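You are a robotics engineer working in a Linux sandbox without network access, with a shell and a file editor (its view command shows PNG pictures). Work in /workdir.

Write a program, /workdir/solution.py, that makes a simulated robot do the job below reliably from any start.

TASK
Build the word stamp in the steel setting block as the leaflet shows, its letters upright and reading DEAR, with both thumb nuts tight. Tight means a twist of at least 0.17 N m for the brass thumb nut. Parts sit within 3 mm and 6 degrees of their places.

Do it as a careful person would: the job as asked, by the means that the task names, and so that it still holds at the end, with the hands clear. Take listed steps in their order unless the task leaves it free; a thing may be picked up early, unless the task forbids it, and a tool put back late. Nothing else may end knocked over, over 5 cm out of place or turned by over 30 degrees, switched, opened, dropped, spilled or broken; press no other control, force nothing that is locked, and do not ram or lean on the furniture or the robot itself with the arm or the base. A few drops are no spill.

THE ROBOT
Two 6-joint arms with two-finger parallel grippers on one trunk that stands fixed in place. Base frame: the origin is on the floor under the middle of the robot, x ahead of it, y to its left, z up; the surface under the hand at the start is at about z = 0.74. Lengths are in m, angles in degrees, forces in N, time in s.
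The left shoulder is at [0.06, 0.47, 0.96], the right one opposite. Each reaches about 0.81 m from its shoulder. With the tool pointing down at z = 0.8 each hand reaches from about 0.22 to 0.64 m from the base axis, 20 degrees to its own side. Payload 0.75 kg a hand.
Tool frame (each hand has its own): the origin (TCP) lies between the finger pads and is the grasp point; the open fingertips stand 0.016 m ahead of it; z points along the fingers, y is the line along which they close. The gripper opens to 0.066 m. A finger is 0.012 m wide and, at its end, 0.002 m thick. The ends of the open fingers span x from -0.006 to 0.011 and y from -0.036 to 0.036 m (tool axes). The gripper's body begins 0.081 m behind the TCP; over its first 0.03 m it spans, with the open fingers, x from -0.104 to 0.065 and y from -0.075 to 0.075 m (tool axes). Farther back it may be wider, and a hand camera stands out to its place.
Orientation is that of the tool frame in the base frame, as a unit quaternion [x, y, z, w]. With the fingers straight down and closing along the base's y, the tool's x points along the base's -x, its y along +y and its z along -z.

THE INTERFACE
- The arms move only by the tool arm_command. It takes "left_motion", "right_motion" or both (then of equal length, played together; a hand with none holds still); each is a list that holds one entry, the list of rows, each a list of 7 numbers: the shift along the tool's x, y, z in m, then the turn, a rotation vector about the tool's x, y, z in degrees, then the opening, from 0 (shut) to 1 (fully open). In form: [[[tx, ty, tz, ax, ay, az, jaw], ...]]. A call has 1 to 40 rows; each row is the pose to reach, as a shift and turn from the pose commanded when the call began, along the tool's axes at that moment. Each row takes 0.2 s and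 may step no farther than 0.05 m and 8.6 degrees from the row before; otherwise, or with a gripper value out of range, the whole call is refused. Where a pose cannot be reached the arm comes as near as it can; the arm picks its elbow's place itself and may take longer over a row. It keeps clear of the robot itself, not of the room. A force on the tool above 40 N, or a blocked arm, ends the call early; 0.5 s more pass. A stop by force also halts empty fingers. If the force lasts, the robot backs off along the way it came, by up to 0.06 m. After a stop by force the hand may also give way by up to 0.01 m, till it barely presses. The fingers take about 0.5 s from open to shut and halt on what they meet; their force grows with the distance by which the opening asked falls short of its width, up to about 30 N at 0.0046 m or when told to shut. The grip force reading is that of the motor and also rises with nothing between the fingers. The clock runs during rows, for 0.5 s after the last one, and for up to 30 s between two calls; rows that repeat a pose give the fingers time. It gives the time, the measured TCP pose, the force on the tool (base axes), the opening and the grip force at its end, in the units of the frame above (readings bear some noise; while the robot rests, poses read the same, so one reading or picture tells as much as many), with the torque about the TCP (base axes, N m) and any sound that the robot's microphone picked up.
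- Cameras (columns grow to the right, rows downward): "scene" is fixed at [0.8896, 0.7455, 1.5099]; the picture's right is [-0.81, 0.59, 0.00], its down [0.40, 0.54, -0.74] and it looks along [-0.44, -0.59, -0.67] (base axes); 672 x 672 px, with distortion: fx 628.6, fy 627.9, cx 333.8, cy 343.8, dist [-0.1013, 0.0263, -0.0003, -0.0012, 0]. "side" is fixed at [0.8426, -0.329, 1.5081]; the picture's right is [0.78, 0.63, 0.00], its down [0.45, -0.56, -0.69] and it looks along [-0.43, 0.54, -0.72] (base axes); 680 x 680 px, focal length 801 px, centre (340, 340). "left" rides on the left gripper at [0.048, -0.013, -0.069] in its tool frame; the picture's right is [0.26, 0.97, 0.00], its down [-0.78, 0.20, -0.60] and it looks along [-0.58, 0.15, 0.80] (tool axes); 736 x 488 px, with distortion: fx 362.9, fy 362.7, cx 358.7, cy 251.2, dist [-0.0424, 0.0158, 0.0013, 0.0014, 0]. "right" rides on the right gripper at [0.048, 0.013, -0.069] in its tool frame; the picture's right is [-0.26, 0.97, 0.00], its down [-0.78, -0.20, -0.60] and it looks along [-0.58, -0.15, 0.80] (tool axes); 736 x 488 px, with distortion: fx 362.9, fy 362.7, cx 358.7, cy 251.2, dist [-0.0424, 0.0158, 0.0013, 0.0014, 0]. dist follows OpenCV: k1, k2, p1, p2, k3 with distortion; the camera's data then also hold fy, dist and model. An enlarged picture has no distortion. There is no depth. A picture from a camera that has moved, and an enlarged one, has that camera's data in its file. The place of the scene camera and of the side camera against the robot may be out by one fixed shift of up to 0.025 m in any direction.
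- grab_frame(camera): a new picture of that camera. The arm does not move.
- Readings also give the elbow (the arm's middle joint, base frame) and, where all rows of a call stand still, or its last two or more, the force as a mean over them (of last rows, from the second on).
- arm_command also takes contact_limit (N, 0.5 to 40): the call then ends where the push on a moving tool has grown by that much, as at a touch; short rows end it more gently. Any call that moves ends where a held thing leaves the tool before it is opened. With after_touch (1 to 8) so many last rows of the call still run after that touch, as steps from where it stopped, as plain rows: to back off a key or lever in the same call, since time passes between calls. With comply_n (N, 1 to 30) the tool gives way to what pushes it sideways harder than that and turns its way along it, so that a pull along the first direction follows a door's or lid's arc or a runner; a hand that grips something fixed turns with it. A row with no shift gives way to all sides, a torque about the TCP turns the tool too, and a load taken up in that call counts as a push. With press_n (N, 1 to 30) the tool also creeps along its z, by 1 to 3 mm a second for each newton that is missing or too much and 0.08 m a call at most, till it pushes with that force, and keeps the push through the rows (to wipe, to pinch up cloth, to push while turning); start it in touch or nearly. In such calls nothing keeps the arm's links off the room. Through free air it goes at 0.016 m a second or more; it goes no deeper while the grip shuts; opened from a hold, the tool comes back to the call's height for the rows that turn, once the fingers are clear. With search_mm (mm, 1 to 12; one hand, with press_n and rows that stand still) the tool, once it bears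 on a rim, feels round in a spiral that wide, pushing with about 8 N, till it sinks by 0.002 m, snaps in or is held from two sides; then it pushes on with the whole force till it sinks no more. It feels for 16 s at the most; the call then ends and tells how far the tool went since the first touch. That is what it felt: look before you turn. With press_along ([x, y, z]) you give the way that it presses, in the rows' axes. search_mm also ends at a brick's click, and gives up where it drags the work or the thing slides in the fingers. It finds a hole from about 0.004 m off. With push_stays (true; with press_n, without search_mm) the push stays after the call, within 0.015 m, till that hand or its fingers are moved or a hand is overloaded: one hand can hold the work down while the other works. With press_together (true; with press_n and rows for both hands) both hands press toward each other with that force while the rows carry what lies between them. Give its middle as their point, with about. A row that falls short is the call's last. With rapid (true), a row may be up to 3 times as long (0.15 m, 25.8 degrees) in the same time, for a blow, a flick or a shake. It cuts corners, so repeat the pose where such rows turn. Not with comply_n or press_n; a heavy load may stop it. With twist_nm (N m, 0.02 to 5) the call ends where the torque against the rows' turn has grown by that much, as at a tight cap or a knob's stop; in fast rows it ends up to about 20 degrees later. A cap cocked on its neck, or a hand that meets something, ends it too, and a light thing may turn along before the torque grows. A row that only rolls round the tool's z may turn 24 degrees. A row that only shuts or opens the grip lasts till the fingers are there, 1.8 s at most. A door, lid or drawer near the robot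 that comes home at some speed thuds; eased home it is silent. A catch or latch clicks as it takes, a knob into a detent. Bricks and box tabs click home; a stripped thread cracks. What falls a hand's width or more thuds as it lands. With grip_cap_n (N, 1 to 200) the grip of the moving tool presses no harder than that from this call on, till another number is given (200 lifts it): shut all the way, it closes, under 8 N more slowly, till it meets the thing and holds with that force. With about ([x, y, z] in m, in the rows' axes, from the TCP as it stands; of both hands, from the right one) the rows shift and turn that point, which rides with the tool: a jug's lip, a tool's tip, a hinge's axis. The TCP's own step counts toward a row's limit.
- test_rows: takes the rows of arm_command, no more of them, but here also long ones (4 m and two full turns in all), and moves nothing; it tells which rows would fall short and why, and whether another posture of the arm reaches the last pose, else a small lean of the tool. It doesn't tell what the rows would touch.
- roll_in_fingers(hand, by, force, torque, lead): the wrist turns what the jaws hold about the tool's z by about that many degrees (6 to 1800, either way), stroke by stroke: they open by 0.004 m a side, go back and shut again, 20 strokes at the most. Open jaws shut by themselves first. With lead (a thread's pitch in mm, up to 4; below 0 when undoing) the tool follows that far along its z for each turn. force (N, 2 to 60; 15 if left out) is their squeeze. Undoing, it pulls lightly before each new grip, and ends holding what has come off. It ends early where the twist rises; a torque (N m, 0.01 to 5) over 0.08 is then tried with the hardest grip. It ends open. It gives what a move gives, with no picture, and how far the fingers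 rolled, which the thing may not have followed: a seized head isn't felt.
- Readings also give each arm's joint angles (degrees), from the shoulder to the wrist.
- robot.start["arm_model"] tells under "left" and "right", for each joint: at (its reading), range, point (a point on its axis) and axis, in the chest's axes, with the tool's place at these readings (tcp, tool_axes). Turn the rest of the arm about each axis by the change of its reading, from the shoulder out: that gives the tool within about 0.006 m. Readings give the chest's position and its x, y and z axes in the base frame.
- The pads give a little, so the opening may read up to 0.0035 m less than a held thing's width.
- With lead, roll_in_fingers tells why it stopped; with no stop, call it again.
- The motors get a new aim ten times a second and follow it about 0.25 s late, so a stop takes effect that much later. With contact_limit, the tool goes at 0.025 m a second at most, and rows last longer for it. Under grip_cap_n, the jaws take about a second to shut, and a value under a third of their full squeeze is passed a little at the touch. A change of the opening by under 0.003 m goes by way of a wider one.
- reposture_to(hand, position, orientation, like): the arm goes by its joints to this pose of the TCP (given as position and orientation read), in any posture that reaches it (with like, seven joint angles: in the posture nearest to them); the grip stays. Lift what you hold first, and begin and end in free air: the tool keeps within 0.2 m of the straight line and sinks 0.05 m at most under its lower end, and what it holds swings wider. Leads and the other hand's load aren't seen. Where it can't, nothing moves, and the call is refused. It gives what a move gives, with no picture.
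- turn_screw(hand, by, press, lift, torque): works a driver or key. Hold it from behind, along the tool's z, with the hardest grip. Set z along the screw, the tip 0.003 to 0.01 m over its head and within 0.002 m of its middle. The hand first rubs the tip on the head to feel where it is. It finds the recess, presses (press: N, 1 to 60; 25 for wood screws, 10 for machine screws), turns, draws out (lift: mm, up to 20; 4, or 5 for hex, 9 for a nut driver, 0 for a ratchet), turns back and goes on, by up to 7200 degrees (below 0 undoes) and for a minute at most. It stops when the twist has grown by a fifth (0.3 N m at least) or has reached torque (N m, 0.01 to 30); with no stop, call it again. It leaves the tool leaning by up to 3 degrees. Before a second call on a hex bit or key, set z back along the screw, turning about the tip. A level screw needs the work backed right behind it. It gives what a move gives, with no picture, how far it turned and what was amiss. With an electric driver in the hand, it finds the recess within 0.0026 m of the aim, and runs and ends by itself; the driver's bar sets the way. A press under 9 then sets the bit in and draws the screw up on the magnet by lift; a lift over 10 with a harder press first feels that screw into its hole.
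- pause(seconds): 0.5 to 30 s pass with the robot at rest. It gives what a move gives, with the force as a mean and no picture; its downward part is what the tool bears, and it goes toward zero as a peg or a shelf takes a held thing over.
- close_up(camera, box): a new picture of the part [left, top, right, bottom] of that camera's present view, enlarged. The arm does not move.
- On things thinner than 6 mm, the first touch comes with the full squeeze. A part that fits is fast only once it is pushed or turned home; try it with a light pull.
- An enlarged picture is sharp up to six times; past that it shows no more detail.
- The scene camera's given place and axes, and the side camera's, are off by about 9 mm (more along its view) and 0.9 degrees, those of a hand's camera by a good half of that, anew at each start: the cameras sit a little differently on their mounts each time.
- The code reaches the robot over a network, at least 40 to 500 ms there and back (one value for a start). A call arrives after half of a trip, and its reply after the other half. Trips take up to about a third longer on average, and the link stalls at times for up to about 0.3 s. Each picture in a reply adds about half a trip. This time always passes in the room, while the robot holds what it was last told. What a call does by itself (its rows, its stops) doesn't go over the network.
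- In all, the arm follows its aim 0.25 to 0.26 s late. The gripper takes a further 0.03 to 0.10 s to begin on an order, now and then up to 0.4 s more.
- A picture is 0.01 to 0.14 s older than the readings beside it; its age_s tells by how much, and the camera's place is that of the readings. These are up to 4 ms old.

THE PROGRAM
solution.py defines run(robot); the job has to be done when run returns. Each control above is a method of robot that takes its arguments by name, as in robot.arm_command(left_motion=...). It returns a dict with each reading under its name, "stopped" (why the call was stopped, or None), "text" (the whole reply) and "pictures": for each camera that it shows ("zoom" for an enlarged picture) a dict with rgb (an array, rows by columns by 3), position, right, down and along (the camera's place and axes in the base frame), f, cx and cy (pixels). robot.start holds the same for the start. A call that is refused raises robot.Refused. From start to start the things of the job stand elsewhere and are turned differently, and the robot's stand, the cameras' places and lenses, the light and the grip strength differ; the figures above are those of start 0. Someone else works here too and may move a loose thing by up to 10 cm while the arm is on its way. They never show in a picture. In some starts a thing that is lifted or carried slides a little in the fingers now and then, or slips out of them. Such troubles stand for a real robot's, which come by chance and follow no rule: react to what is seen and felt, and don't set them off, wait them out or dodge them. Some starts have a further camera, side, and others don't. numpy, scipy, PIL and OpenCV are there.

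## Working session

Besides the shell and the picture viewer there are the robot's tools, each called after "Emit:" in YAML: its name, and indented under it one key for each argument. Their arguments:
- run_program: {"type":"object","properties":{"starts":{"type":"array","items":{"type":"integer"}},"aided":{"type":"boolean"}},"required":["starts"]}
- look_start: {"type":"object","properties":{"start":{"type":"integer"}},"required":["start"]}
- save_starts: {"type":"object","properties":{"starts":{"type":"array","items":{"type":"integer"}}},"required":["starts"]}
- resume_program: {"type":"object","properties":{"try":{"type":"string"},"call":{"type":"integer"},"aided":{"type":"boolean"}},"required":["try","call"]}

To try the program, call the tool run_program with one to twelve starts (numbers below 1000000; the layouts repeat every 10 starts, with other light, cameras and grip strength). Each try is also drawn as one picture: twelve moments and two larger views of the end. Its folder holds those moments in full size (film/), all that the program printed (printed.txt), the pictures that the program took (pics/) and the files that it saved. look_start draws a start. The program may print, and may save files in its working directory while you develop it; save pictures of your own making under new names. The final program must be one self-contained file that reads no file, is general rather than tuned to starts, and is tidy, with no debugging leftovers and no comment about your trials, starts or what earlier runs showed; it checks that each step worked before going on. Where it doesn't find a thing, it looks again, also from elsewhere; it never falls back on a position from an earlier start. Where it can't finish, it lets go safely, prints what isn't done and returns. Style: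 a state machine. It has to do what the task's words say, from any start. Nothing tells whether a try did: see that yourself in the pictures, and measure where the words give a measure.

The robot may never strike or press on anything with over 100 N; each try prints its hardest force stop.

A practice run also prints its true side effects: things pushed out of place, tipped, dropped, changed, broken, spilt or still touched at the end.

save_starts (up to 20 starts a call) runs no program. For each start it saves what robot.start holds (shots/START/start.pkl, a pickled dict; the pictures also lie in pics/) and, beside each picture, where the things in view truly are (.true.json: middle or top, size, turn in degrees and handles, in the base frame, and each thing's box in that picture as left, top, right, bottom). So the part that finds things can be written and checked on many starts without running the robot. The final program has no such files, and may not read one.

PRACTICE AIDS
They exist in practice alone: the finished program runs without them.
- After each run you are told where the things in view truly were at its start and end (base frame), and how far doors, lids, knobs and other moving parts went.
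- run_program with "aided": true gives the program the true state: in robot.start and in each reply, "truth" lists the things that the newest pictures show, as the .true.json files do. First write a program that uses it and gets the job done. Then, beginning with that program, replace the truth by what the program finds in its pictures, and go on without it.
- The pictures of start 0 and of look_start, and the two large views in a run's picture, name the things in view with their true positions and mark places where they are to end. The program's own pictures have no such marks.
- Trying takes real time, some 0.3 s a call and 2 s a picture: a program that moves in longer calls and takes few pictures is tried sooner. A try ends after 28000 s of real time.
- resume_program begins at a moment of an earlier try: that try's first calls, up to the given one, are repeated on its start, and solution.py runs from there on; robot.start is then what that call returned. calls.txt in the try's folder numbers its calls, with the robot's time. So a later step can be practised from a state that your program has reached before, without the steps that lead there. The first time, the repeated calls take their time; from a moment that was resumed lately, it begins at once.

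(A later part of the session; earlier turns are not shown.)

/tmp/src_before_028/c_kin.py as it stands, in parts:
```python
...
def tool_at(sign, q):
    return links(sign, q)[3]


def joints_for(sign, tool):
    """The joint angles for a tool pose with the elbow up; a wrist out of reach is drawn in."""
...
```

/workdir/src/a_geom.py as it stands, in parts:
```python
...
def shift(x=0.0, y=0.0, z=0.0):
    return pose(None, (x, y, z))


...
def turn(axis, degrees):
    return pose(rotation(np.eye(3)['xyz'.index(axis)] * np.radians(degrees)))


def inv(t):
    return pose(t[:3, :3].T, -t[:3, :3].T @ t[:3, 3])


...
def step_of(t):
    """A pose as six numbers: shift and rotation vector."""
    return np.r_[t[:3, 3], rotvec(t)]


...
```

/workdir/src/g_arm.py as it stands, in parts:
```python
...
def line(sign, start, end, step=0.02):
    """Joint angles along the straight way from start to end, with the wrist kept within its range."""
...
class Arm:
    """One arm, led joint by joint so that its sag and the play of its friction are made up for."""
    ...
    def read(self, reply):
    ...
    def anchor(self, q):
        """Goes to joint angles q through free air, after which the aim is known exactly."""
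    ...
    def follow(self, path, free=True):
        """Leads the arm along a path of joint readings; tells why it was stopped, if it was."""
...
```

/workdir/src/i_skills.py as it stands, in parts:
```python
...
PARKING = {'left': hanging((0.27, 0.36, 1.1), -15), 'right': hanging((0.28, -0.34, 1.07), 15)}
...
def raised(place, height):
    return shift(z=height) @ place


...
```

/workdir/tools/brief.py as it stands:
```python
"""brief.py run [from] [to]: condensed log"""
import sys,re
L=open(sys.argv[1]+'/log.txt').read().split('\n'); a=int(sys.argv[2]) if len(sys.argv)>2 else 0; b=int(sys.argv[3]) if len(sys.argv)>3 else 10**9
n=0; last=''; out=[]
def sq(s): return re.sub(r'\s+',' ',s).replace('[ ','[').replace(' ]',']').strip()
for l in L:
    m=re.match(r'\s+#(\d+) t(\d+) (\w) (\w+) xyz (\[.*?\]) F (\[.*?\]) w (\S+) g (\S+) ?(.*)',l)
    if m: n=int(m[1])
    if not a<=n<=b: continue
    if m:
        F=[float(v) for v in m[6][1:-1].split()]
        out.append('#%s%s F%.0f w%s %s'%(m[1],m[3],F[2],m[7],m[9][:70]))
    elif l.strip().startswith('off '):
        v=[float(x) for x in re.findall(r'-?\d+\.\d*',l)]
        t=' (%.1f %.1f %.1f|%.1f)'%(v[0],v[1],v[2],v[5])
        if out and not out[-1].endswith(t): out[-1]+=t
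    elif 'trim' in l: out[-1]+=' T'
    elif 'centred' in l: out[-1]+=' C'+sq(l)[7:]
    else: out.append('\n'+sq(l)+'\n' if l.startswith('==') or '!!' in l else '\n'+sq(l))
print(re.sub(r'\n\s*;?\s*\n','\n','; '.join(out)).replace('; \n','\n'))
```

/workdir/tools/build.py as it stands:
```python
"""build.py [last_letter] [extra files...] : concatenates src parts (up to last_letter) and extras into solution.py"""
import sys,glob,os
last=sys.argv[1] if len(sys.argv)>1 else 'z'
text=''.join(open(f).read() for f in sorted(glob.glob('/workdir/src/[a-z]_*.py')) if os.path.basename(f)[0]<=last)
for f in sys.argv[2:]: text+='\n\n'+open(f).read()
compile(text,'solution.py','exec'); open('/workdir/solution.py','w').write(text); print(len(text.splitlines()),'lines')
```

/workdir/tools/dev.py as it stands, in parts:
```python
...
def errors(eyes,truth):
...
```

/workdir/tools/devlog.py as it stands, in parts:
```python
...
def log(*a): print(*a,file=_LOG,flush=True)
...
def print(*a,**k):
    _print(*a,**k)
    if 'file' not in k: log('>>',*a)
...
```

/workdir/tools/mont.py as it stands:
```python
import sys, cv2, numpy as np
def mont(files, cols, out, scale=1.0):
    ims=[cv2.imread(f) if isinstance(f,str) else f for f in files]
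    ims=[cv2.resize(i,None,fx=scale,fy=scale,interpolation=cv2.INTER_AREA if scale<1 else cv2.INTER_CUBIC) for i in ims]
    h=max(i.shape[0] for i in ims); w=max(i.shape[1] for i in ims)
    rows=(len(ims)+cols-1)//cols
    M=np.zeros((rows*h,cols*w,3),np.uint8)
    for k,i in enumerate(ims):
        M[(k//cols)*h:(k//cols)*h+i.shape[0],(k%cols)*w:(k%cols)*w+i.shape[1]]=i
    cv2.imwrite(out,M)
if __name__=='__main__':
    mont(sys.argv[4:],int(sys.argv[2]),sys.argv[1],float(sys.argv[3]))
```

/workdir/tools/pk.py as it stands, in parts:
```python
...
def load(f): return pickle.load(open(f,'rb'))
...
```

```bash
cd /workdir
python tools/brief.py runs/033_start102 190 470 | cut -c1-330 | grep -v "^sight.* ok\|^look" | head -120
```

```text
#190l F1 w35.9  (1.8 0.9 -52.0|-6.5); #191l F2 w35.9  (1.8 1.1 -50.4|-6.5); #192l F1 w35.9  (2.2 0.7 -49.1|-6.4); #193l F2 w35.9  (2.3 0.5 -48.7|-6.4); #194l F2 w35.9  (2.7 -0.5 -47.2|-6.4); #195l F0 w35.9  (4.6 -3.0 -42.0|-6.4); #196l F1 w35.9  (4.6 -3.0 -41.7|-6.4); #197l F1 w35.9  (3.8 -1.9 -41.5|-6.4); #198l F1 w35.9  (5.7 -
!! TROUBLE the fingers do not get down to the letter E
>> pick: the fingers do not get down to the letter E
== RECOVER letter E at 203 cpu 70
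; #204l F1 w47.7 ; #205l F-3 w47.7 ; #206l F-3 w66.0 
== SURVEY letter E at 206 cpu 70
== CHOOSE letter E at 206 cpu 70
move letter E left hold [1.2 0. 35.5 0. 0.] -> frame [10.75 -0. -3.1 0. 0. 180.]
== PICK letter E at 206 cpu 70
; #207l F1 w66.0 
-> letter E on table [340.69 20.89 -0.01 0.01 -0.01 0.65] chi 2; #209l F2 w35.8 
-> letter E on table [340.68 20.87 -0.02 0.01 -0.01 0.72] chi 1; #211l F1 w35.8  (-3.3 5.0 -56.2|-1.4) T; #212l F1 w35.8  (-7.6 10.9 -55.6|-0.7) T; #213l F-0 w35.8  (-7.0 10.8 -55.4|-0.2); #214l F1 w35.8  (-7.1 11.0 -55.4|-0.2); #215l F1 w35.8  (-8.0 12.2 -55.1|-0.3); #216l F1 w35.8  (-7.5 11.6 -53.8|-0.3); #217l F2 w35.8  (-7.3
!! TROUBLE the fingers do not get down to the letter E
>> pick: the fingers do not get down to the letter E
== RECOVER letter E at 243 cpu 73
; #244l F1 w47.9 ; #245l F-3 w47.9 ; #246l F-3 w66.0 
== SURVEY letter E at 246 cpu 73
== CHOOSE letter E at 246 cpu 73
move letter E left hold [1.2 0. 35.5 0. 0.] -> frame [10.75 -0. -3.1 0. 0. 180.]
== PICK letter E at 246 cpu 74
; #247l F0 w66.0 
-> letter E on table [340.67 20.86 -0.03 0.02 -0.01 0.73] chi 0; #249l F2 w35.9 
-> letter E on table [340.69 20.85 -0.03 0.01 -0.02 0.71] chi 1; #251l F1 w35.9  (-1.6 3.1 -35.2|-0.3) T; #252l F1 w35.9  (-6.3 7.8 -35.4|-0.3) T; #253l F1 w35.9  (-5.7 8.6 -35.5|0.3); #254l F1 w35.9  (-6.0 9.1 -35.2|0.2); #255l F1 w35.9  (-5.6 8.0 -32.2|-0.3); #256l F1 w35.9  (-5.5 7.8 -31.8|-0.3); #257l F1 w35.9  (-4.3 7.9 -29
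== INSERT letter E at 274 cpu 77
; #275l F-0 w23.1 
-> letter E on left [-1.69 0.14 34.02 0.79 -179.28 0.81] chi 2
-> setting block on table [460.1 84.52 0.02 0.03 0.02 85.83] chi 8
-> frame on setting block [0.75 0.87 10.19 0.19 -0.62 0.23] chi 14; #277l F0 w23.1 ; #278l F2 w23.1 
-> letter E on left [-1.86 0.11 34.09 0.77 -179.43 0.88] chi 2 (13.5 -8.5 -19.9|-0.2) T; #280l F0 w23.1  (-5.7 1.4 -18.6|0.4) T; #281l F1 w23.1  (-12.3 8.0 -19.4|0.1) T; #282l F-0 w23.1  (-9.1 7.9 -18.5|0.4) T; #283l F-0 w23.1  (-8.0 7.6 -35.3|0.1); #284l F1 w23.1  (-7.2 6.6 -35.0|-0.1); #285l F1 w23.1  (-7.6 6.9 -34.6|-0.1); #2
surprise letter E 103
-> letter E on left [-3.04 -0.5 33.35 -0.38 177.9 1.54] chi 1
inserted False 16.5; #302l F1 w23.1 
-> letter E on left [-3.11 -0.46 33.34 -0.43 177.75 1.34] chi 1 (27.5 10.5 -0.6|1.6) (27.5 10.5 -17.6|1.6); #304l F1 w23.1  (28.1 9.0 -16.3|1.5); #305l F2 w23.1  (27.9 8.8 -15.8|1.5); #306l F3 w23.1  (27.9 9.0 -15.7|1.5); #307l F6 w23.1  (28.0 9.2 -15.4|1.5); #308l F1 w23.1  (29.1 8.3 -10.5|1.6); #309l F4 w23.1  (28.5 9.6 -9.4|1
-> letter E on left [-3.31 -0.39 33.31 -0.27 177.29 1.05] chi 20
surprise frame 33
inserted False 8.9; #314l F4 w23.1 
-> letter E on left [-3.38 -0.38 33.26 -0.21 177.1 1.] chi 6
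sight setting block NO 0.33/0.19 moved [-0.23 0.54 0.16 -0.04 0.12 0.04]
sight frame NO 0.14/0.34 moved [-0.05 0.13 -0.04 -0.02 -0.02 -0.01]
sight letter D NO 0.30/0.93 moved [0.91 0.91 0.14 -0.28 0.07 -0.21] (18.2 5.9 1.1|0.7) (18.2 5.9 -15.9|0.7); #316l F2 w22.9  (19.0 4.1 -15.1|0.7); #317l F3 w22.9  (19.1 4.1 -13.5|0.6); #318l F3 w22.9  (19.3 3.5 -11.1|0.7); #319l F5 w22.9  (19.1 3.1 -9.2|0.7); #320l F9 w22.9  (19.0 3.2 -9.1|0.7); #321l F8 w22.8 ; #322l F8 w22.8 
-> letter E on left [-3.44 -0.36 33.21 -0.13 176.92 0.92] chi 9
sight setting block NO 0.42/0.28 moved [-0.28 1.7 -0.09 -0.07 0.07 -0.44]
sight frame NO 0.37/0.41 moved [-0.58 0.05 -0.23 -0.01 -0.26 -0.05]
sight letter D NO 0.32/0.74 moved [0.2 1.54 0.24 -0.26 -0.02 -0.1]
inserted False 8.6
!! TROUBLE the letter E does not go in
>> insert: the letter E does not go in
== RECOVER letter E at 323 cpu 87
; #324l F-3 w22.8 ; #325l F0 w22.8 
== SURVEY letter E at 325 cpu 87
== CHOOSE letter E at 325 cpu 87
move letter E left hold [1.2 0. 35.5 0. 0.] -> frame [10.75 -0. -3.1 0. 0. 180.]
== INSERT letter E at 325 cpu 87
; #326l F1 w22.8 
-> letter E on left [-3.48 -0.35 33.17 -0.08 176.81 0.88] chi 6
sight letter D NO 0.40/0.81 moved [0.49 1.64 -0.1 -0.14 -0.03 -0.07]
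surprise setting block 301
-> setting block on table [468.49 83.34 0.03 0.11 -0.01 85.42] chi 2
surprise frame 58
-> frame on setting block [0.42 -0.61 9.11 -0. 0.11 -0.03] chi 1; #328l F0 w22.8 ; #329l F2 w22.8 
-> letter E on left [-3.51 -0.36 33.13 -0.09 176.71 0.9] chi 5 (-0.6 1.2 -9.4|0.1) T; #331l F0 w22.8  (-0.6 -1.0 -6.5|0.1) T; #332l F0 w22.8  (-1.9 0.9 -5.6|0.3) (-1.9 0.9 -22.6|0.3); #333l F1 w22.8  (-1.8 0.8 -22.3|0.3); #334l F1 w22.8  (-0.2 -0.5 -20.3|0.3); #335l F1 w22.8  (-0.1 -0.5 -20.1|0.3); #336l F1 w22.8  (1.2 -1.6 -15.
-> letter E on left [-3.49 -0.41 33.12 -0.11 176.75 1.04] chi 12
surprise frame 50
surprise letter D 46
inserted False 13.4; #344l F1 w22.8 
-> letter E on left [-3.45 -0.4 33.14 -0.11 176.85 1.] chi 14
sight setting block NO 0.39/0.18 moved [-0.29 0.17 0.1 -0.02 0.1 0.56]
sight frame NO 0.41/0.31 moved [-0.62 0.06 0.56 0.1 0.22 0.07]
sight letter D NO 0.44/0.92 moved [0.92 -0.81 0.12 0.37 0.13 0.37] (17.3 18.5 -4.6|0.5) T; #346l F0 w22.8  (7.8 4.6 -4.3|-1.1) T; #347l F0 w22.8  (-0.7 2.0 -4.2|-0.5) T; #348l F0 w22.8  (-1.4 2.0 -4.1|-0.2) T; #349l F1 w22.8  (-2.6 1.5 -20.8|-0.2); #350l F0 w22.8  (1.2 0.3 -18.3|-0.4); #351l F1 w22.8  (1.3 0.1 -17.9|-0.4); #352l
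inserted True 1.4; #361l F1 w30.0 ; #362l F-3 w30.0 ; #363l F-3 w66.2 ; #364l F-1 w66.2 
== VERIFY letter E at 364 cpu 94
-> setting block on table [467.99 83.17 0.03 0.16 0.01 85.56] chi 14
surprise frame 20
-> frame on setting block [-0.46 -0.31 9.65 0.14 0.07 0.08] chi 1
-> letter E on frame [10.98 0.86 -2.83 0.87 1.84 -179.81] chi 3
== CHOOSE letter E at 365 cpu 95
sits letter E True frame [10.98 0.86 -2.83 0.87 1.84 -179.81]
>> The letter E is put in place.
move letter E left hold [1.2 0. 35.5 0. 0.] -> frame [10.75 -0. -3.1 0. 0. 180.]
== CHOOSE letter E at 365 cpu 95
move frame left hold [1.2 0. 22.5 0. 0.] -> setting block [-0.47 -0.33 9.67 0.15 0.06 0.07]
== DRAW frame at 365 cpu 95
; #366l F-2 w66.2 ; #367l F-2 w66.2 
sight setting block NO 0.97/0.30 moved [-0.12 0.27 -0.05 -0.2 0.22 -0.03]
find setting block True 0.74/0.46 table [466.8 83.33 -0.04 0.12 -0.06 85.65]
-> frame on setting block [-0.45 -0.3 9.45 -0.06 0.33 0.13] chi 11; #369l F1 w50.0 
sight setting block NO 1.00/0.27 moved [-0.23 0.24 0.12 -0.12 0.22 -0.02]
surprise setting block 1114
find setting block True 0.59/0.41 table [467.4 96.7 0.04 -0. -0.02 85.62]
surprise frame 233
-> frame on setting block [2.14 -0.29 9.74 3.08 -1.82 -0.36] chi 5; #371l F-3 w50.0 ; #372l F-2 w65.9 
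== CHOOSE frame at 372 cpu 104
move letter A left hold [-6.79 0. 33.36 180. 30.] -> frame [-10.75 0. -3.1 0. 0. 180.]
== PICK letter A at 372 cpu 104
; #373l F-2 w65.9 
sight letter D NO 0.28/0.69 moved [-0.23 -0.23 -0.52 -0.03 -0.05 0.06]
-> letter A on table [396.62 218.63 0.05 0.03 -0.09 142.97] chi 1; #375l F2 w35.9 
-> letter A on table [396.61 218.68 0.05 0.04 -0.08 142.97] chi 1; #377l F2 w35.9  (0.6 -0.1 -6.0|-0.0) T; #378l F-0 w35.9  (-0.9 -0.3 -1.8|0.2); #379l F1 w35.9  (-0.8 -0.4 -1.7|0.2); #380l F2 w35.9  (-0.4 -0.4 -1.1|0.1); #381l F1 w35.9  (1.4 -2.0 2.5|0.3); #382l F1 w22.8 
== INSERT letter A at 382 cpu 108
; #383l F-2 w22.8 
-> letter A on left [-10.9 -0.51 29.29 -173.64 -0.31 -45.48] chi 4
sight letter D NO 0.31/0.53 moved [-0.11 0.61 0.19 -0.18 -0.05 0.03]
sight letter E NO 0.45/0.44 moved [-0.72 -0.62 0.31 0.31 -0.16 0.2]
surprise setting block 46
-> setting block on table [467.29 93.95 0.04 -0.01 0.01 85.71] chi 1
surprise frame 158
-> frame on setting block [-0.31 -0. 10.69 5.02 1.73 0.57] chi 5; #385l F1 w22.8 ; #386l F6 w22.8 
-> letter A on left [-10.64 -0.57 29.46 -173.78 -0.31 -44.58] chi 2
sight letter D NO 0.23/0.57 moved [-0.23 -0.07 0.07 0.06 -0.2 0.04]
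sight letter E NO 0.36/0.49 moved [0.02 0.3 -0.17 -0.33 -0.03 -0.07] (1.3 2.2 -14.6|-0.1) T; #388l F4 w22.8  (-7.4 4.6 -13.3|-0.1) T; #389l F6 w22.8  (-6.6 3.9 -13.7|-0.2) T; #390l F6 w22.8  (-6.2 3.3 -13.6|-0.1) T; #391l F6 w22.8  (-4.3 1.9 -30.8|-0.0); #392l F7 w22.8  (-4.2 1.9 -30.7|0.0); #393l F8 w22.8 ; #394l F8 w22.8 
surprise letter A 89
-> letter A on left [-12.52 -0.38 27.12 -169.66 0. -57.32] chi 5
sight letter D NO 0.25/0.65 moved [-0.34 -0.01 0.28 0.02 -0.19 -0.01]
sight letter E NO 0.33/0.61 moved [0.14 0.02 -0.07 -0. 0.08 -0.06]
inserted False 28.7; #396l F11 w22.8 
-> letter A on left [-12.11 0.22 27.87 -171.17 0.8 -55.58] chi 18
sight frame NO 0.47/0.47 moved [0.02 -0.02 0.37 -0.11 0.01 0.09]
sight letter D NO 0.30/0.59 moved [0.78 -0.23 -0.06 0.15 0.46 -0.03]
sight letter E NO 0.30/0.52 moved [0.09 0.15 -0.14 -0.12 0.09 -0.02] (2.2 -3.0 -12.4|-0.1) T; #398l F8 w23.2  (-5.8 0.7 -12.2|0.3) T; #399l F7 w23.2  (-5.5 0.4 -12.3|-0.1) T; #400l F7 w23.2  (-5.0 0.5 -12.3|-0.1) T; #401l F6 w23.2  (-5.2 0.9 -29.4|0.0); #402l F7 w23.2  (-5.0 1.2 -29.4|-0.2); #403l F9 w23.2  (-5.1 1.3 -29.2|-0.2)
surprise letter A 47
```

```bash
cd /workdir; awk '/#160 t/,/#192 t/' runs/033_start102/log.txt | grep -v "sight\|surprise" | tr -s ' ' | cut -c1-170; sed -n 170,180p runs/033_start102/calls.txt
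```

```text
 #160 t321 l arm_ xyz [332.6 18. 789.8] F [-0.9 0.4 0.3] w 22.9 g 25 
 #161 t322 l arm_ xyz [332.9 18.3 790. ] F [-0.86 2.79 0.84] w 30.0 g 0 
 #162 t325 l arm_ xyz [337.6 20.3 937.2] F [ 0.2 -0.35 -3.04] w 30.0 g 0 
 #163 t327 l arm_ xyz [337.9 20.2 939.1] F [ 0.75 -2.19 -2.07] w 65.7 g 0 
== CHOOSE letter E at 163 cpu 65
 move letter E left hold [ 1.2 0. 35.5 0. 0. ] -> frame [ 10.75 -0. -3.1 0. 0. 180. ]
== PICK letter E at 163 cpu 66
 #164 t334 l arm_ xyz [348.6 31.5 940.3] F [0.6 0.1 1.9] w 65.7 g 0 
 #165 t337 l arm_ xyz [349.3 29.6 925.4] F [-0.1 0.03 1.47] w 65.7 g 0 
 look v166 left
 -> letter E on table [340.71 20.81 -0. 0. -0. 0.6 ] chi 1
 #167 t342 l arm_ xyz [340. 27.4 875. ] F [ 0.48 -1.06 2.02] w 35.9 g 0 
 look v168 left
 -> handle on table [317.14 122.49 -0.01 0.11 0.02 79.34] chi 2
 -> letter E on table [340.67 20.96 -0.01 0.01 -0. 0.51] chi 2
 #169 t347 l arm_ xyz [343.3 18.4 860. ] F [ 0.33 -0.83 1.69] w 35.9 g 0 
 off left [ -3.23 3.65 -85.6 ] [ 4.03 2.53 -5.54]
 trim [ 0.21 -3.29 -4. ]
 #170 t348 l arm_ xyz [343.9 17.2 857. ] F [-2.3 3.6 1. ] w 35.9 g 0 
 off left [ -3.87 4.83 -82.61] [ 4.25 2.54 -6.01]
 trim [ 0.2 -2.86 -4. ]
 #171 t350 l arm_ xyz [344.2 16.2 857.1] F [-2.8 4.1 0.3] w 35.9 g 0 
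 off left [ -4.2 5.82 -82.73] [ 4.58 2.66 -6.36]
 trim [ 0.13 -2.56 -4. ]
 #172 t352 l arm_ xyz [345.1 14.9 857.1] F [-2.3 3.5 -0.1] w 35.9 g 0 
 off left [ -5.14 7.1 -82.73] [ 4.92 2.91 -6.38]
 trim [ 0.18 -2.09 -4. ]
 #173 t353 l arm_ xyz [344.6 14.6 856.8] F [-1.2 2.4 1.3] w 35.9 g 0 
 off left [ -4.66 7.42 -82.46] [ 5.04 2.69 -6.26]
 #174 t355 l arm_ xyz [345. 13.7 856.5] F [ 0.7 -1.27 1.66] w 35.9 g 0 
 off left [ -5.08 8.3 -82.17] [ 5.27 2.82 -6.27]
 #175 t356 l arm_ xyz [343.8 15.4 852. ] F [-1.5 2.54 1.42] w 35.9 g 0 
 off left [ -3.83 6.63 -77.63] [ 4.48 2.43 -6.38]
 #176 t358 l arm_ xyz [343.8 15.4 851.9] F [-1.06 2.3 1.08] w 35.9 g 0 
 off left [ -3.83 6.63 -77.53] [ 4.48 2.43 -6.38]
 #177 t359 l arm_ xyz [344.6 14.4 851.7] F [ 0.53 -0.92 1.5 ] w 35.9 g 0 
 off left [ -4.66 7.62 -77.33] [ 4.7 2.56 -6.38]
 #178 t361 l arm_ xyz [343.4 14.7 850.3] F [ 0.93 -1.51 1.5 ] w 35.9 g 0 
 off left [ -3.47 7.34 -75.96] [ 4.71 2.33 -6.51]
 #179 t362 l arm_ xyz [343. 15.2 849.5] F [ 0.86 -1.25 1.5 ] w 35.9 g 0 
 off left [ -3.07 6.84 -75.17] [ 4.71 2.22 -6.52]
 #180 t364 l arm_ xyz [342.1 16.3 845.6] F [-0.14 0.24 1.3 ] w 35.9 g 0 
 off left [ -2.14 5.76 -71.24] [ 4.15 1.96 -6.52]
 #181 t366 l arm_ xyz [341.1 17.1 842.7] F [-0.47 1.02 0.68] w 35.9 g 0 
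 off left [ -1.14 4.99 -68.36] [ 3.94 1.61 -6.53]
 #182 t367 l arm_ xyz [341.1 17.2 842.4] F [-0.17 0.33 1.66] w 35.9 g 0 
 off left [ -1.13 4.89 -68.05] [ 3.82 1.61 -6.53]
 #183 t368 l arm_ xyz [340.8 17.3 839.7] F [-0.84 1.61 1.2 ] w 35.9 g 0 
 off left [ -0.83 4.78 -65.33] [ 3.7 1.6 -6.54]
 #184 t370 l arm_ xyz [340.8 17.5 839.3] F [ 0.24 -1.01 1.62] w 35.9 g 0 
 off left [ -0.84 4.58 -64.93] [ 3.7 1.61 -6.43]
 #185 t372 l arm_ xyz [340.5 18.9 836.1] F [-0.1 0.32 1.27] w 35.9 g 0 
 off left [ -0.55 3.18 -61.74] [ 3.59 1.49 -6.45]
 #186 t373 l arm_ xyz [340.4 19.1 835.7] F [-0.21 0.4 1.61] w 35.9 g 0 
 off left [ -0.44 2.98 -61.33] [ 3.48 1.49 -6.45]
 #187 t375 l arm_ xyz [338.4 20.6 830.8] F [-3.17 4.74 0.27] w 35.9 g 0 
 off left [ 1.6 1.53 -56.43] [ 2.82 0.88 -6.46]
 #188 t376 l arm_ xyz [338.6 20.3 830.6] F [-0.85 1.4 1.72] w 35.9 g 0 
 off left [ 1.4 1.83 -56.22] [ 2.82 0.88 -6.45]
 #189 t378 l arm_ xyz [338.1 21.5 826.4] F [-3.06 4.89 0.35] w 35.9 g 0 
 off left [ 1.93 0.64 -52. ] [ 2.25 0.63 -6.46]
 #190 t379 l arm_ xyz [338.2 21.2 826.4] F [-0.46 1.08 1.32] w 35.9 g 0 
 off left [ 1.82 0.93 -51.99] [ 2.36 0.75 -6.46]
 #191 t381 l arm_ xyz [338.2 21. 824.8] F [ 1.17 -1.71 1.74] w 35.9 g 0 
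 off left [ 1.79 1.12 -50.41] [ 2.59 0.77 -6.48]
 #192 t382 l arm_ xyz [337.8 21.4 823.5] F [-0.43 1.05 1.19] w 35.9 g 0 
170 348.5 s arm_command
171 350.0 s arm_command
172 351.6 s arm_command
173 353.1 s arm_command
174 354.6 s arm_command
175 356.1 s arm_command
176 357.6 s arm_command
177 359.2 s arm_command
178 360.7 s arm_command
179 362.2 s arm_command
180 364.0 s arm_command
```

```bash
cd /workdir; awk '/#128 t/,/#160 t/' runs/033_start102/log.txt | grep -v "sight\|surprise" | tr -s ' ' | cut -c1-170; grep -n "move letter E" runs/033_start102/log.txt | head -3
```

```text
 #128 t280 l arm_ xyz [331.8 15.9 815.8] F [-1.68 4.71 0.88] w 22.9 g 25 
 look v129 left
 -> letter E on left [ -9.93 -0.07 32.82 -173.99 1.06 -45.42] chi 5
 #130 t283 l arm_ xyz [332.6 15.4 795.5] F [ 0.3 -1.9 1. ] w 22.9 g 26 
 off letter E [ -1.62 1.7 -19.68] [ 0.25 0.76 -0.43]
 #131 t285 l arm_ xyz [332.9 15.6 794.9] F [ 0.36 -1.4 1.46] w 22.9 g 25 
 off letter E [ -1.96 1.55 -19.11] [ 0.3 0.77 -0.19]
 #132 t286 l arm_ xyz [332.8 15.9 794.5] F [ 0.6 -1. 1.7] w 22.9 g 26 
 off letter E [ -1.84 1.18 -18.7 ] [ 0.19 0.77 -0.22]
 #133 t288 l arm_ xyz [332.5 16.2 793.5] F [-0.3 0.6 0.9] w 22.9 g 25 
 off letter E [ -1.44 0.84 -17.69] [ 0.11 0.62 -0.35]
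 #134 t289 l arm_ xyz [332.4 16.9 792.7] F [-0.6 0.48 1.06] w 22.9 g 26 
 off letter E [ -1.2 0.1 -16.88] [ 0.01 0.4 -0.38]
 #135 t290 l arm_ xyz [332.4 17. 792.5] F [-0.7 0.3 1.1] w 22.9 g 25 
 off letter E [ -1.2 -0. -16.68] [ 0.01 0.4 -0.38]
 #136 t291 l arm_ xyz [332.4 17.1 792.3] F [-0.9 0.5 1.1] w 22.9 g 25 
 off letter E [ -1.2 -0.1 -16.49] [ 0.01 0.4 -0.38]
 #137 t292 l arm_ xyz [332.4 17.1 792.2] F [-0.2 1.5 1.5] w 22.9 g 25 
 off letter E [ -1.22 -0.04 -16.4 ] [ 0.13 0.41 -0.36]
 #138 t294 l arm_ xyz [332.5 17.2 792.1] F [-1.2 0.8 0.7] w 22.9 g 25 
 off letter E [ -1.32 -0.14 -16.3 ] [ 0.13 0.41 -0.36]
 #139 t295 l arm_ xyz [332.5 17.3 792. ] F [0. 0.3 0.9] w 22.9 g 25 
 off letter E [ -1.32 -0.24 -16.2 ] [ 0.13 0.41 -0.36]
 #140 t296 l arm_ xyz [332.5 17.4 791.8] F [-0.34 0.47 0.49] w 22.9 g 25 
 off letter E [ -1.31 -0.41 -15.99] [ 0.01 0.4 -0.38]
 #141 t298 l arm_ xyz [332.5 17.4 791.6] F [-0.38 0.6 0.93] w 22.9 g 25 
 off letter E [ -1.31 -0.41 -15.79] [ 0.01 0.4 -0.39]
 #142 t299 l arm_ xyz [332.5 17.7 791.3] F [-0.4 0.6 0.6] w 22.9 g 25 
 off letter E [ -1.31 -0.72 -15.49] [ 0.01 0.4 -0.39]
 #143 t300 l arm_ xyz [332.5 17.7 791.2] F [-0.9 1.2 1. ] w 22.9 g 25 
 off letter E [ -1.31 -0.72 -15.39] [ 0.01 0.4 -0.39]
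 #144 t301 l arm_ xyz [332.4 17.8 791. ] F [-0.7 1.3 0.9] w 22.9 g 24 
 off letter E [ -1.21 -0.82 -15.2 ] [ 0.01 0.4 -0.39]
 #145 t302 l arm_ xyz [332.4 17.8 790.9] F [-0.3 0.8 0.8] w 22.9 g 25 
 off letter E [ -1.21 -0.83 -15.1 ] [ 0.01 0.41 -0.39]
 #146 t303 l arm_ xyz [332.4 17.9 790.8] F [-0.6 -0.4 1.7] w 22.9 g 25 
 off letter E [ -1.21 -0.93 -15. ] [ 0.01 0.41 -0.39]
 #147 t304 l arm_ xyz [332.4 17.5 790.7] F [ 0.2 -0.3 0.9] w 22.9 g 25 
 off letter E [ -1.21 -0.52 -14.89] [ 0.01 0.4 -0.39]
 #148 t306 l arm_ xyz [332.4 17.5 790.6] F [-0.4 0.1 -0.1] w 22.9 g 26 
 off letter E [ -1.21 -0.53 -14.8 ] [ 0.01 0.4 -0.39]
 #149 t307 l arm_ xyz [332.4 17.6 790.5] F [-0.26 0.68 0.63] w 22.9 g 25 
 off letter E [ -1.13 -0.6 -14.69] [ 0.02 0.27 -0.39]
 #150 t308 l arm_ xyz [332.4 17.6 790.4] F [-0.1 0.6 0.4] w 22.9 g 25 
 off letter E [ -1.11 -0.66 -14.58] [-0.09 0.26 -0.41]
 #151 t310 l arm_ xyz [332.4 17.7 790.3] F [ 0.7 -0.5 0.8] w 22.9 g 25 
 off letter E [ -1.12 -0.76 -14.49] [-0.09 0.26 -0.41]
 #152 t311 l arm_ xyz [332.5 17.7 790.2] F [-0.3 0.7 -0.3] w 22.9 g 25 
 off letter E [ -1.22 -0.77 -14.39] [-0.09 0.26 -0.41]
 #153 t312 l arm_ xyz [332.6 17.8 790.3] F [-0.4 -0.2 0.5] w 22.9 g 25 
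 off letter E [ -1.32 -0.86 -14.49] [-0.09 0.26 -0.41]
 #154 t313 l arm_ xyz [332.6 17.9 790.3] F [-0.2 0.7 0.6] w 22.9 g 25 
 off letter E [ -1.32 -0.97 -14.49] [-0.09 0.26 -0.41]
 #155 t314 l arm_ xyz [332.6 17.9 790.2] F [0.3 0.2 0.3] w 22.9 g 25 
 off letter E [ -1.32 -0.97 -14.39] [-0.09 0.26 -0.41]
 #156 t316 l arm_ xyz [332.6 17.9 790.1] F [0.02 0.36 0.56] w 22.9 g 25 
 off letter E [ -1.32 -0.97 -14.29] [-0.09 0.26 -0.41]
 #157 t317 l arm_ xyz [332.6 17.9 790. ] F [-0.9 0.3 0.3] w 22.9 g 24 
 off letter E [ -1.32 -0.97 -14.19] [-0.09 0.26 -0.41]
 #158 t318 l arm_ xyz [332.6 18. 790. ] F [-1.1 -0.3 -0.2] w 22.9 g 25 
 off letter E [ -1.32 -1.07 -14.19] [-0.09 0.26 -0.41]
 #159 t319 l arm_ xyz [332.6 18. 789.9] F [-0.6 0.1 -0.2] w 22.9 g 25 
 off letter E [ -1.32 -1.07 -14.09] [-0.09 0.26 -0.41]
 #160 t321 l arm_ xyz [332.6 18. 789.8] F [-0.9 0.4 0.3] w 22.9 g 25 
289:  move letter E left hold [ -6.79   0.    33.36 180.    30.  ] -> table [340.  20.   0.   0.   0.   0.]
382:  move letter E left hold [ 1.2  0.  35.5  0.   0. ] -> frame [ 10.75  -0.    -3.1    0.     0.   180.  ]
479:  move letter E left hold [ 1.2  0.  35.5  0.   0. ] -> frame [ 10.75  -0.    -3.1    0.     0.   180.  ]
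```

```bash
cd /workdir; cat > exp/t_lim.py <<'EOF'
exec(open('/workdir/tools/dev.py').read())
for run,n in (('033_start102',129),('033_start108',None)):
    r='runs/'+run
    if n is None:
        L=open(r+'/log.txt').read().split('\n'); i=[k for k,l in enumerate(L) if 'do not get down' in l][0]
        n=int([l for l in L[:i] if 'look v' in l][-1].split()[1][1:]); print([l for l in L[:i] if ' move ' in l][-1]); print('\n'.join(L[i-3:i]))
    d=pickle.load(open(f'{r}/v{n:03d}.pkl','rb')); print(run,n,d['joints'])
d=pickle.load(open('shots/0/start.pkl','rb')); m=d['arm_model']['left']; print(type(m), [ (j['range']) for j in m['joints']] if 'joints' in m else m)
EOF
python exp/t_lim.py
```

```text
033_start102 129 {'left': array([ 70.04,  39.52,  84.69, -39.72,  51.23, -83.02]), 'right': array([ 30.5 , -20.77, 107.87,   1.91,  91.22,  14.81])}
  move letter A left hold [ -6.79   0.    33.36 180.    30.  ] -> frame [-10.75   0.    -3.1    0.     0.   180.  ]
   #177 t429 l arm_ xyz [318.7 340.8 799.7] F [0.01 0.18 0.06] w 36.0 g 0 
      off left [  0.38  -0.71 -27.9 ] [-0.79 -0.31  0.44]
   #178 t431 l arm_ xyz [318.7 340.8 799.7] F [ 0.1   0.28 -0.01] w 36.0 g 0 
033_start108 143 {'left': array([ 39.08,   6.26, 150.63, -93.38,  19.17, -50.8 ]), 'right': array([ 30.46, -19.96, 107.93,   0.14,  91.48,  15.41])}
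<class 'dict'> {'at': [21.86, 3.52, 0.0, 88.64, -0.06, 88.71, 21.75], 'range': [[-175.0, 175.0], [-104.0, 70.0], [0.0, 0.0], [2.0, 178.0], [-175.0, 175.0], [-105.0, 126.0], [-175.0, 175.0]], 'point': [[0.06, 0.47, -0.0481], [0.06, 0.47, 0.0], [0.06, 0.47, 0.0], [0.1323, 0.441, 0.2958], [0.3178, 0.3666, 0.2882], [0.4105, 0.3294, 0.2844], [0.4091, 0.3301, 0.1797]], 'axis': [[0.0, 0.0, -1.0], [0.3724, 0.9281, 0.0], [0.0, 0.0, 0.0], [0.3724, 0.9281, 0.0], [-0.9274, 0.3721, 0.0378], [0.3724, 0.9281, 0.0011], [0.0137, -0.0067, 0.9999]], 'slides': [False, False, False, False, False, False, False], 'tcp': [0.4078, 0.3307, 0.0847], 'tool_axes': [[-0.9999, 0.0012, 0.0129], [0.0013, 1.0, 0.0067], [-0.0129, 0.0067, -0.9999]]}
```

View /workdir/start0/pics/000_scene.png

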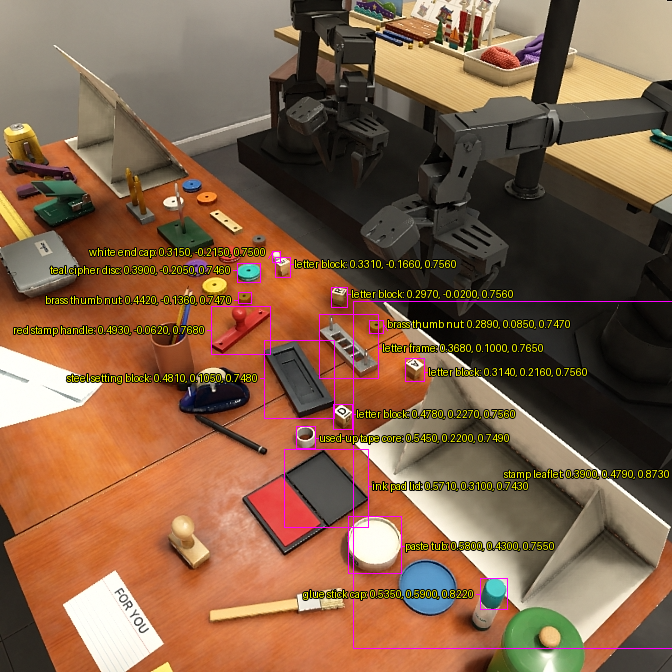

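```bash
cd /workdir; cat > exp/x_trunk.py <<'EOF'
def _run(robot):
    arm=Arm(robot,'left')
    other=Arm(robot,'right')
    other.anchor(joints_for(-1, raised(other.tool, max(0.0, 1.07 - other.tool[2, 3])))); other.anchor(joints_for(-1,PARKING['right']))
    arm.anchor(joints_for(1, raised(arm.tool, max(0.0, 1.07 - arm.tool[2, 3]))))
    def tool(x,y,z,yaw,lean): return shift(x,y,z)@turn('z',yaw)@turn('y',180+lean)
    first=True
    for y in (0.05,):
      for yaw,lean in ((180,30),(180,0),(135,20),(90,0),(0,-30),(90,30)):
        arm.anchor(joints_for(1,tool(.34,y,.98,yaw,lean))); back=inv(tool_at(1,arm.aim))
        for x in (.22,.26,.28,.30,.32,.34,.36):
            zs=np.arange(.92,.755,-.005)
            rows=[[*s[:3].tolist(),*np.degrees(s[3:]).tolist(),.5] for s in [step_of(back@tool(x,y,z,yaw,lean)) for z in zs]]
            r=robot.test_rows(left_motion=[rows])
            if first: log(r.keys()); first=False
            log('RES',y,yaw,lean,x,'|',r['text'].replace('\n',' / ')[:330])
    arm.anchor(joints_for(1,tool(.30,.02,.92,180,30)))
    arm.follow(line(1,arm.q,joints_for(1,tool(.30,.02,.82,180,30)))); log(arm.reply['text'][:900]); log(list(arm.reply.keys()))
    arm.rows([np.zeros(6)]*2); log(arm.reply['text'][:200])
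    # what a twist stop does to the aim
    arm.anchor(joints_for(1,tool(.40,.1,.95,0,0))); arm.anchor(joints_for(1,tool(.46,.055,.9,0,0)))
    for k in range(3):
        s=arm.rows([np.r_[0,0,0,0,0,np.radians(20*i*(-1)**k)] for i in range(1,5)],twist_nm=.02); log('TW',s,arm.aim-arm.q,arm.tool[:3,3]*1e3)
        arm.rows([np.zeros(6)]*6); log('TW after',arm.aim-arm.q,arm.tool[:3,3]*1e3)
EOF
python tools/build.py z tools/devlog.py exp/x_trunk.py
```

```text
2173 lines
```

Emit:
run_program:
  starts: [100]

```text
start 100: the program ran to its end; ended at 60 s after 62 calls; force stops 0; side effects: none; picture: runs/038_start100/film.png
truly, at the start (base frame, m): steel setting block middle [0.481, 0.105, 0.748], turned -102.0 degrees; letter frame middle [0.368, 0.099, 0.765], turned 87.0 degrees; letter block middle [0.478, 0.227, 0.756], turned -171.0 degrees; letter block middle [0.331, -0.166, 0.756], turned -86.0 degrees; letter block middle [0.314, 0.216, 0.756], turned 6.0 degrees; letter block middle [0.297, -0.02, 0.756], turned -150.0 degrees; red stamp handle middle [0.493, -0.062, 0.768], turned 17.0 degrees; brass thumb nut middle [0.442, -0.136, 0.747], turned -88.0 degrees; brass thumb nut middle [0.289, 0.085, 0.747], turned -176.0 degrees; teal cipher disc middle [0.39, -0.205, 0.746], turned 12.0 degrees; white end cap middle [0.315, -0.215, 0.75], turned 90.0 degrees; stamp leaflet middle [0.39, 0.479, 0.873], turned -90.0 degrees; yellow cipher disc middle [0.47, -0.205, 0.746], turned 137.0 degrees; pencil middle [0.621, -0.04, 0.827], turned 91.0 degrees; colored pencil middle [0.621, -0.031, 0.826], turned 90.0 degrees; colored pencil middle [0.621, -0.023, 0.827], turned 89.0 degrees
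truly, at the end (base frame, m): steel setting block middle [0.481, 0.105, 0.748], turned -102.0 degrees; letter frame middle [0.368, 0.099, 0.765], turned 87.0 degrees; letter block middle [0.478, 0.227, 0.756], turned -171.0 degrees; letter block middle [0.331, -0.166, 0.756], turned -86.0 degrees; letter block middle [0.314, 0.216, 0.756], turned 6.0 degrees; letter block middle [0.297, -0.02, 0.756], turned -150.0 degrees; red stamp handle middle [0.493, -0.062, 0.768], turned 17.0 degrees; brass thumb nut middle [0.442, -0.136, 0.747], turned -88.0 degrees; brass thumb nut middle [0.289, 0.085, 0.747], turned -176.0 degrees; tape spool middle [0.617, 0.061, 0.784], turned 160.0 degrees; tape roll middle [0.621, 0.06, 0.783], turned 160.0 degrees; colored pencil middle [0.621, -0.023, 0.827], turned 89.0 degrees; colored pencil middle [0.621, -0.031, 0.826], turned 90.0 degrees; pencil middle [0.621, -0.04, 0.827], turned 91.0 degrees; tape dispenser middle [0.618, 0.061, 0.768], turned 160.0 degrees; pencil pot middle [0.639, -0.031, 0.788], turned 90.0 degrees
truly, parts that move: ink pad lid turns from 0 (shut) to 178 (open) degrees: 178 at the start, 178 to 178 on the way, 178 at the end
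```

```bash
cd /workdir; grep -v "^   #" runs/038_start100/log.txt | tr -s ' ' | cut -c1-250
```

```text
dict_keys(['stopped', 'text', 'left hand would fall short', 'pictures'])
RES 0.05 180 30 0.22 | left hand would fall short: row 24, 25, 26, 27, 28, 29, 30, 31, 32, 33, 34 (row 24: the arm would meet the robot's body; short by 0.004 m and 0.0 degrees; no clear posture reaches the last pose from here; it does with the tool 
RES 0.05 180 30 0.26 | left hand would fall short: row 25, 26, 27, 28, 29, 30, 31, 32, 33, 34 (row 25: the arm would meet the robot's body; short by 0.006 m and 0.0 degrees; no clear posture reaches the last pose from here; it does with the tool turn
RES 0.05 180 30 0.28 | left hand would fall short: row 25, 26, 27, 28, 29, 30, 31, 32, 33, 34 (row 25: the arm would meet the robot's body; short by 0.006 m and 0.0 degrees; no clear posture reaches the last pose from here; it does with the tool turn
RES 0.05 180 30 0.3 | left hand would fall short: row 25, 26, 27, 28, 29, 30, 31, 32, 33, 34 (row 25: the arm would meet the robot's body; short by 0.006 m and 0.0 degrees; no clear posture reaches the last pose from here; it does with the tool turne
RES 0.05 180 30 0.32 | left hand would fall short: row 26, 27, 28, 29, 30, 31, 32, 33, 34 (row 26: the arm would meet the robot's body; short by 0.005 m and 0.0 degrees; no clear posture reaches the last pose from here; it does with the tool turned b
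RES 0.05 180 30 0.34 | every row is in reach
RES 0.05 180 30 0.36 | every row is in reach
RES 0.05 180 0 0.22 | every row is in reach
RES 0.05 180 0 0.26 | every row is in reach
RES 0.05 180 0 0.28 | every row is in reach
RES 0.05 180 0 0.3 | every row is in reach
RES 0.05 180 0 0.32 | every row is in reach
RES 0.05 180 0 0.34 | every row is in reach
RES 0.05 180 0 0.36 | every row is in reach
RES 0.05 135 20 0.22 | left hand would fall short: row 20, 21, 22, 23, 24, 25, 26, 27, 28, 29, 30, 31, 32, 33, 34 (row 20: the arm would meet the robot's body; short by 0.004 m and 0.0 degrees; no clear posture reaches the last pose from here)
RES 0.05 135 20 0.26 | left hand would fall short: row 30, 31, 32, 33, 34 (row 30: the arm would meet the robot's body; short by 0.007 m and 0.0 degrees; no clear posture reaches the last pose from here; it does with the tool turned by [0.0, 15.0, -4
RES 0.05 135 20 0.28 | left hand would fall short: row 30, 31, 32, 33, 34 (row 30: the arm would meet the robot's body; short by 0.006 m and 0.0 degrees; no clear posture reaches the last pose from here; it does with the tool turned by [-10.0, 10.0, 
RES 0.05 135 20 0.3 | every row is in reach
RES 0.05 135 20 0.32 | every row is in reach
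RES 0.05 135 20 0.34 | every row is in reach
RES 0.05 135 20 0.36 | every row is in reach
RES 0.05 90 0 0.22 | left hand would fall short: row 20, 21, 22, 23, 24, 25, 26, 27, 28, 29, 30, 31, 32, 33, 34 (row 20: the arm would meet the robot's body; short by 0.007 m and 0.0 degrees; no clear posture reaches the last pose from here; it does 
RES 0.05 90 0 0.26 | every row is in reach
RES 0.05 90 0 0.28 | every row is in reach
RES 0.05 90 0 0.3 | every row is in reach
RES 0.05 90 0 0.32 | every row is in reach
RES 0.05 90 0 0.34 | every row is in reach
RES 0.05 90 0 0.36 | every row is in reach
RES 0.05 0 -30 0.22 | left hand would fall short: row 24, 25, 26, 27, 28, 29, 30, 31, 32, 33, 34 (row 24: the arm would meet the robot's body; short by 0.006 m and 0.0 degrees; no clear posture reaches the last pose from here)
RES 0.05 0 -30 0.26 | left hand would fall short: row 26, 27, 28, 29, 30, 31, 32, 33, 34 (row 26: the arm would meet the robot's body; short by 0.008 m and 0.0 degrees; no clear posture reaches the last pose from here; it does with the tool turned by
RES 0.05 0 -30 0.28 | every row is in reach
RES 0.05 0 -30 0.3 | every row is in reach
RES 0.05 0 -30 0.32 | every row is in reach
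RES 0.05 0 -30 0.34 | every row is in reach
RES 0.05 0 -30 0.36 | every row is in reach
RES 0.05 90 30 0.22 | left hand would fall short: row 19, 20, 21, 22, 23, 24, 25, 26, 27, 28, 29, 30, 31, 32, 33, 34 (row 19: the arm would meet the robot's body; short by 0.007 m and 0.0 degrees; no clear posture reaches the last pose from here; it 
RES 0.05 90 30 0.26 | every row is in reach
RES 0.05 90 30 0.28 | every row is in reach
RES 0.05 90 30 0.3 | every row is in reach
RES 0.05 90 30 0.32 | every row is in reach
RES 0.05 90 30 0.34 | every row is in reach
RES 0.05 90 30 0.36 | every row is in reach
clock: 41.9
left_position: [0.3006, 0.0198, 0.8218]
left_orientation: [0.966, 0.003, 0.26, 0.003]
left_ft_force: [-0.6, -0.8, 1.7]
left_mean force: [-0.81, -0.63, 1.53]
left_wrist_torque: [0.11, -0.04, 0.07]
left_gripper_width: 0.0659
left_gripper_force: 0.0
left_joint angles: [72.6, 36.2, 0.0, 88.9, -37.6, 51.5, -83.9]
left_elbow: [0.1267, 0.2525, 1.1674]
right_position: [0.2786, -0.3404, 1.0727]
right_orientation: [-0.13, 0.992, 0.003, 0.003]
right_ft_force: [1.4, 0.0, 0.4]
right_mean force: [0.41, 0.54, 0.0]
right_wrist_torque: [0.02, 0.03, 0.0]
right_gripper_width: 0.0661
right_gripper_force: 0.0
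right_joint angles: [30.5, -20.1, 0.0, 108.2, 0.2, 91.5, 15.6]
right_elbow: [0.019, -0.4957, 1.2605]
left joints allow a turn about the tool's z of: [90.0, -260.0]
chest position: [0.0, -0.0001, 0.9601]
chest axes: [[1.0, 0.0, 0.0], [0.0, 1.0, 0.0], [0.0, 0.0, 1.0]]
['stopped', 'text', 'clock', 'left_position', 'left_orientation', 'left_ft_force', 'left_mean force', 'left_wrist_torque', 'left_gripper_width', 'left_gripper_force', 'left_joint angles', 'left_elbow', 'right_position', 'right_orientation', 'right_ft
clock: 43.2
left_position: [0.3005, 0.02, 0.8215]
left_orientation: [0.966, 0.003, 0.259, 0.002]
left_ft_force: [-0.2, -1.0, 1.2]
left_mean force: [-0.19, -0.58, 1.87]
left_wrist_torque: [0.09, -0.01,
TW None [-0.02 -0.49 -0.77 0.05 0.2 79.68] [460. 54.9 904.4]
TW after [-0.02 -0.67 -0.44 0.04 -0.06 79.75] [460. 54.9 904.3]
TW None [-0.01 -0.63 -0.57 0. 0.02 0.45] [459.9 55. 904. ]
TW after [-0.01 -0.63 -0.59 0. 0.04 0.45] [459.9 55. 903.9]
TW None [-0. -0.99 -1.16 -0.01 0.53 79.61] [459.5 55.4 897.3]
TW after [-0. -0.92 -1.33 -0.01 0.63 79.61] [459.4 55.5 897.1]
```

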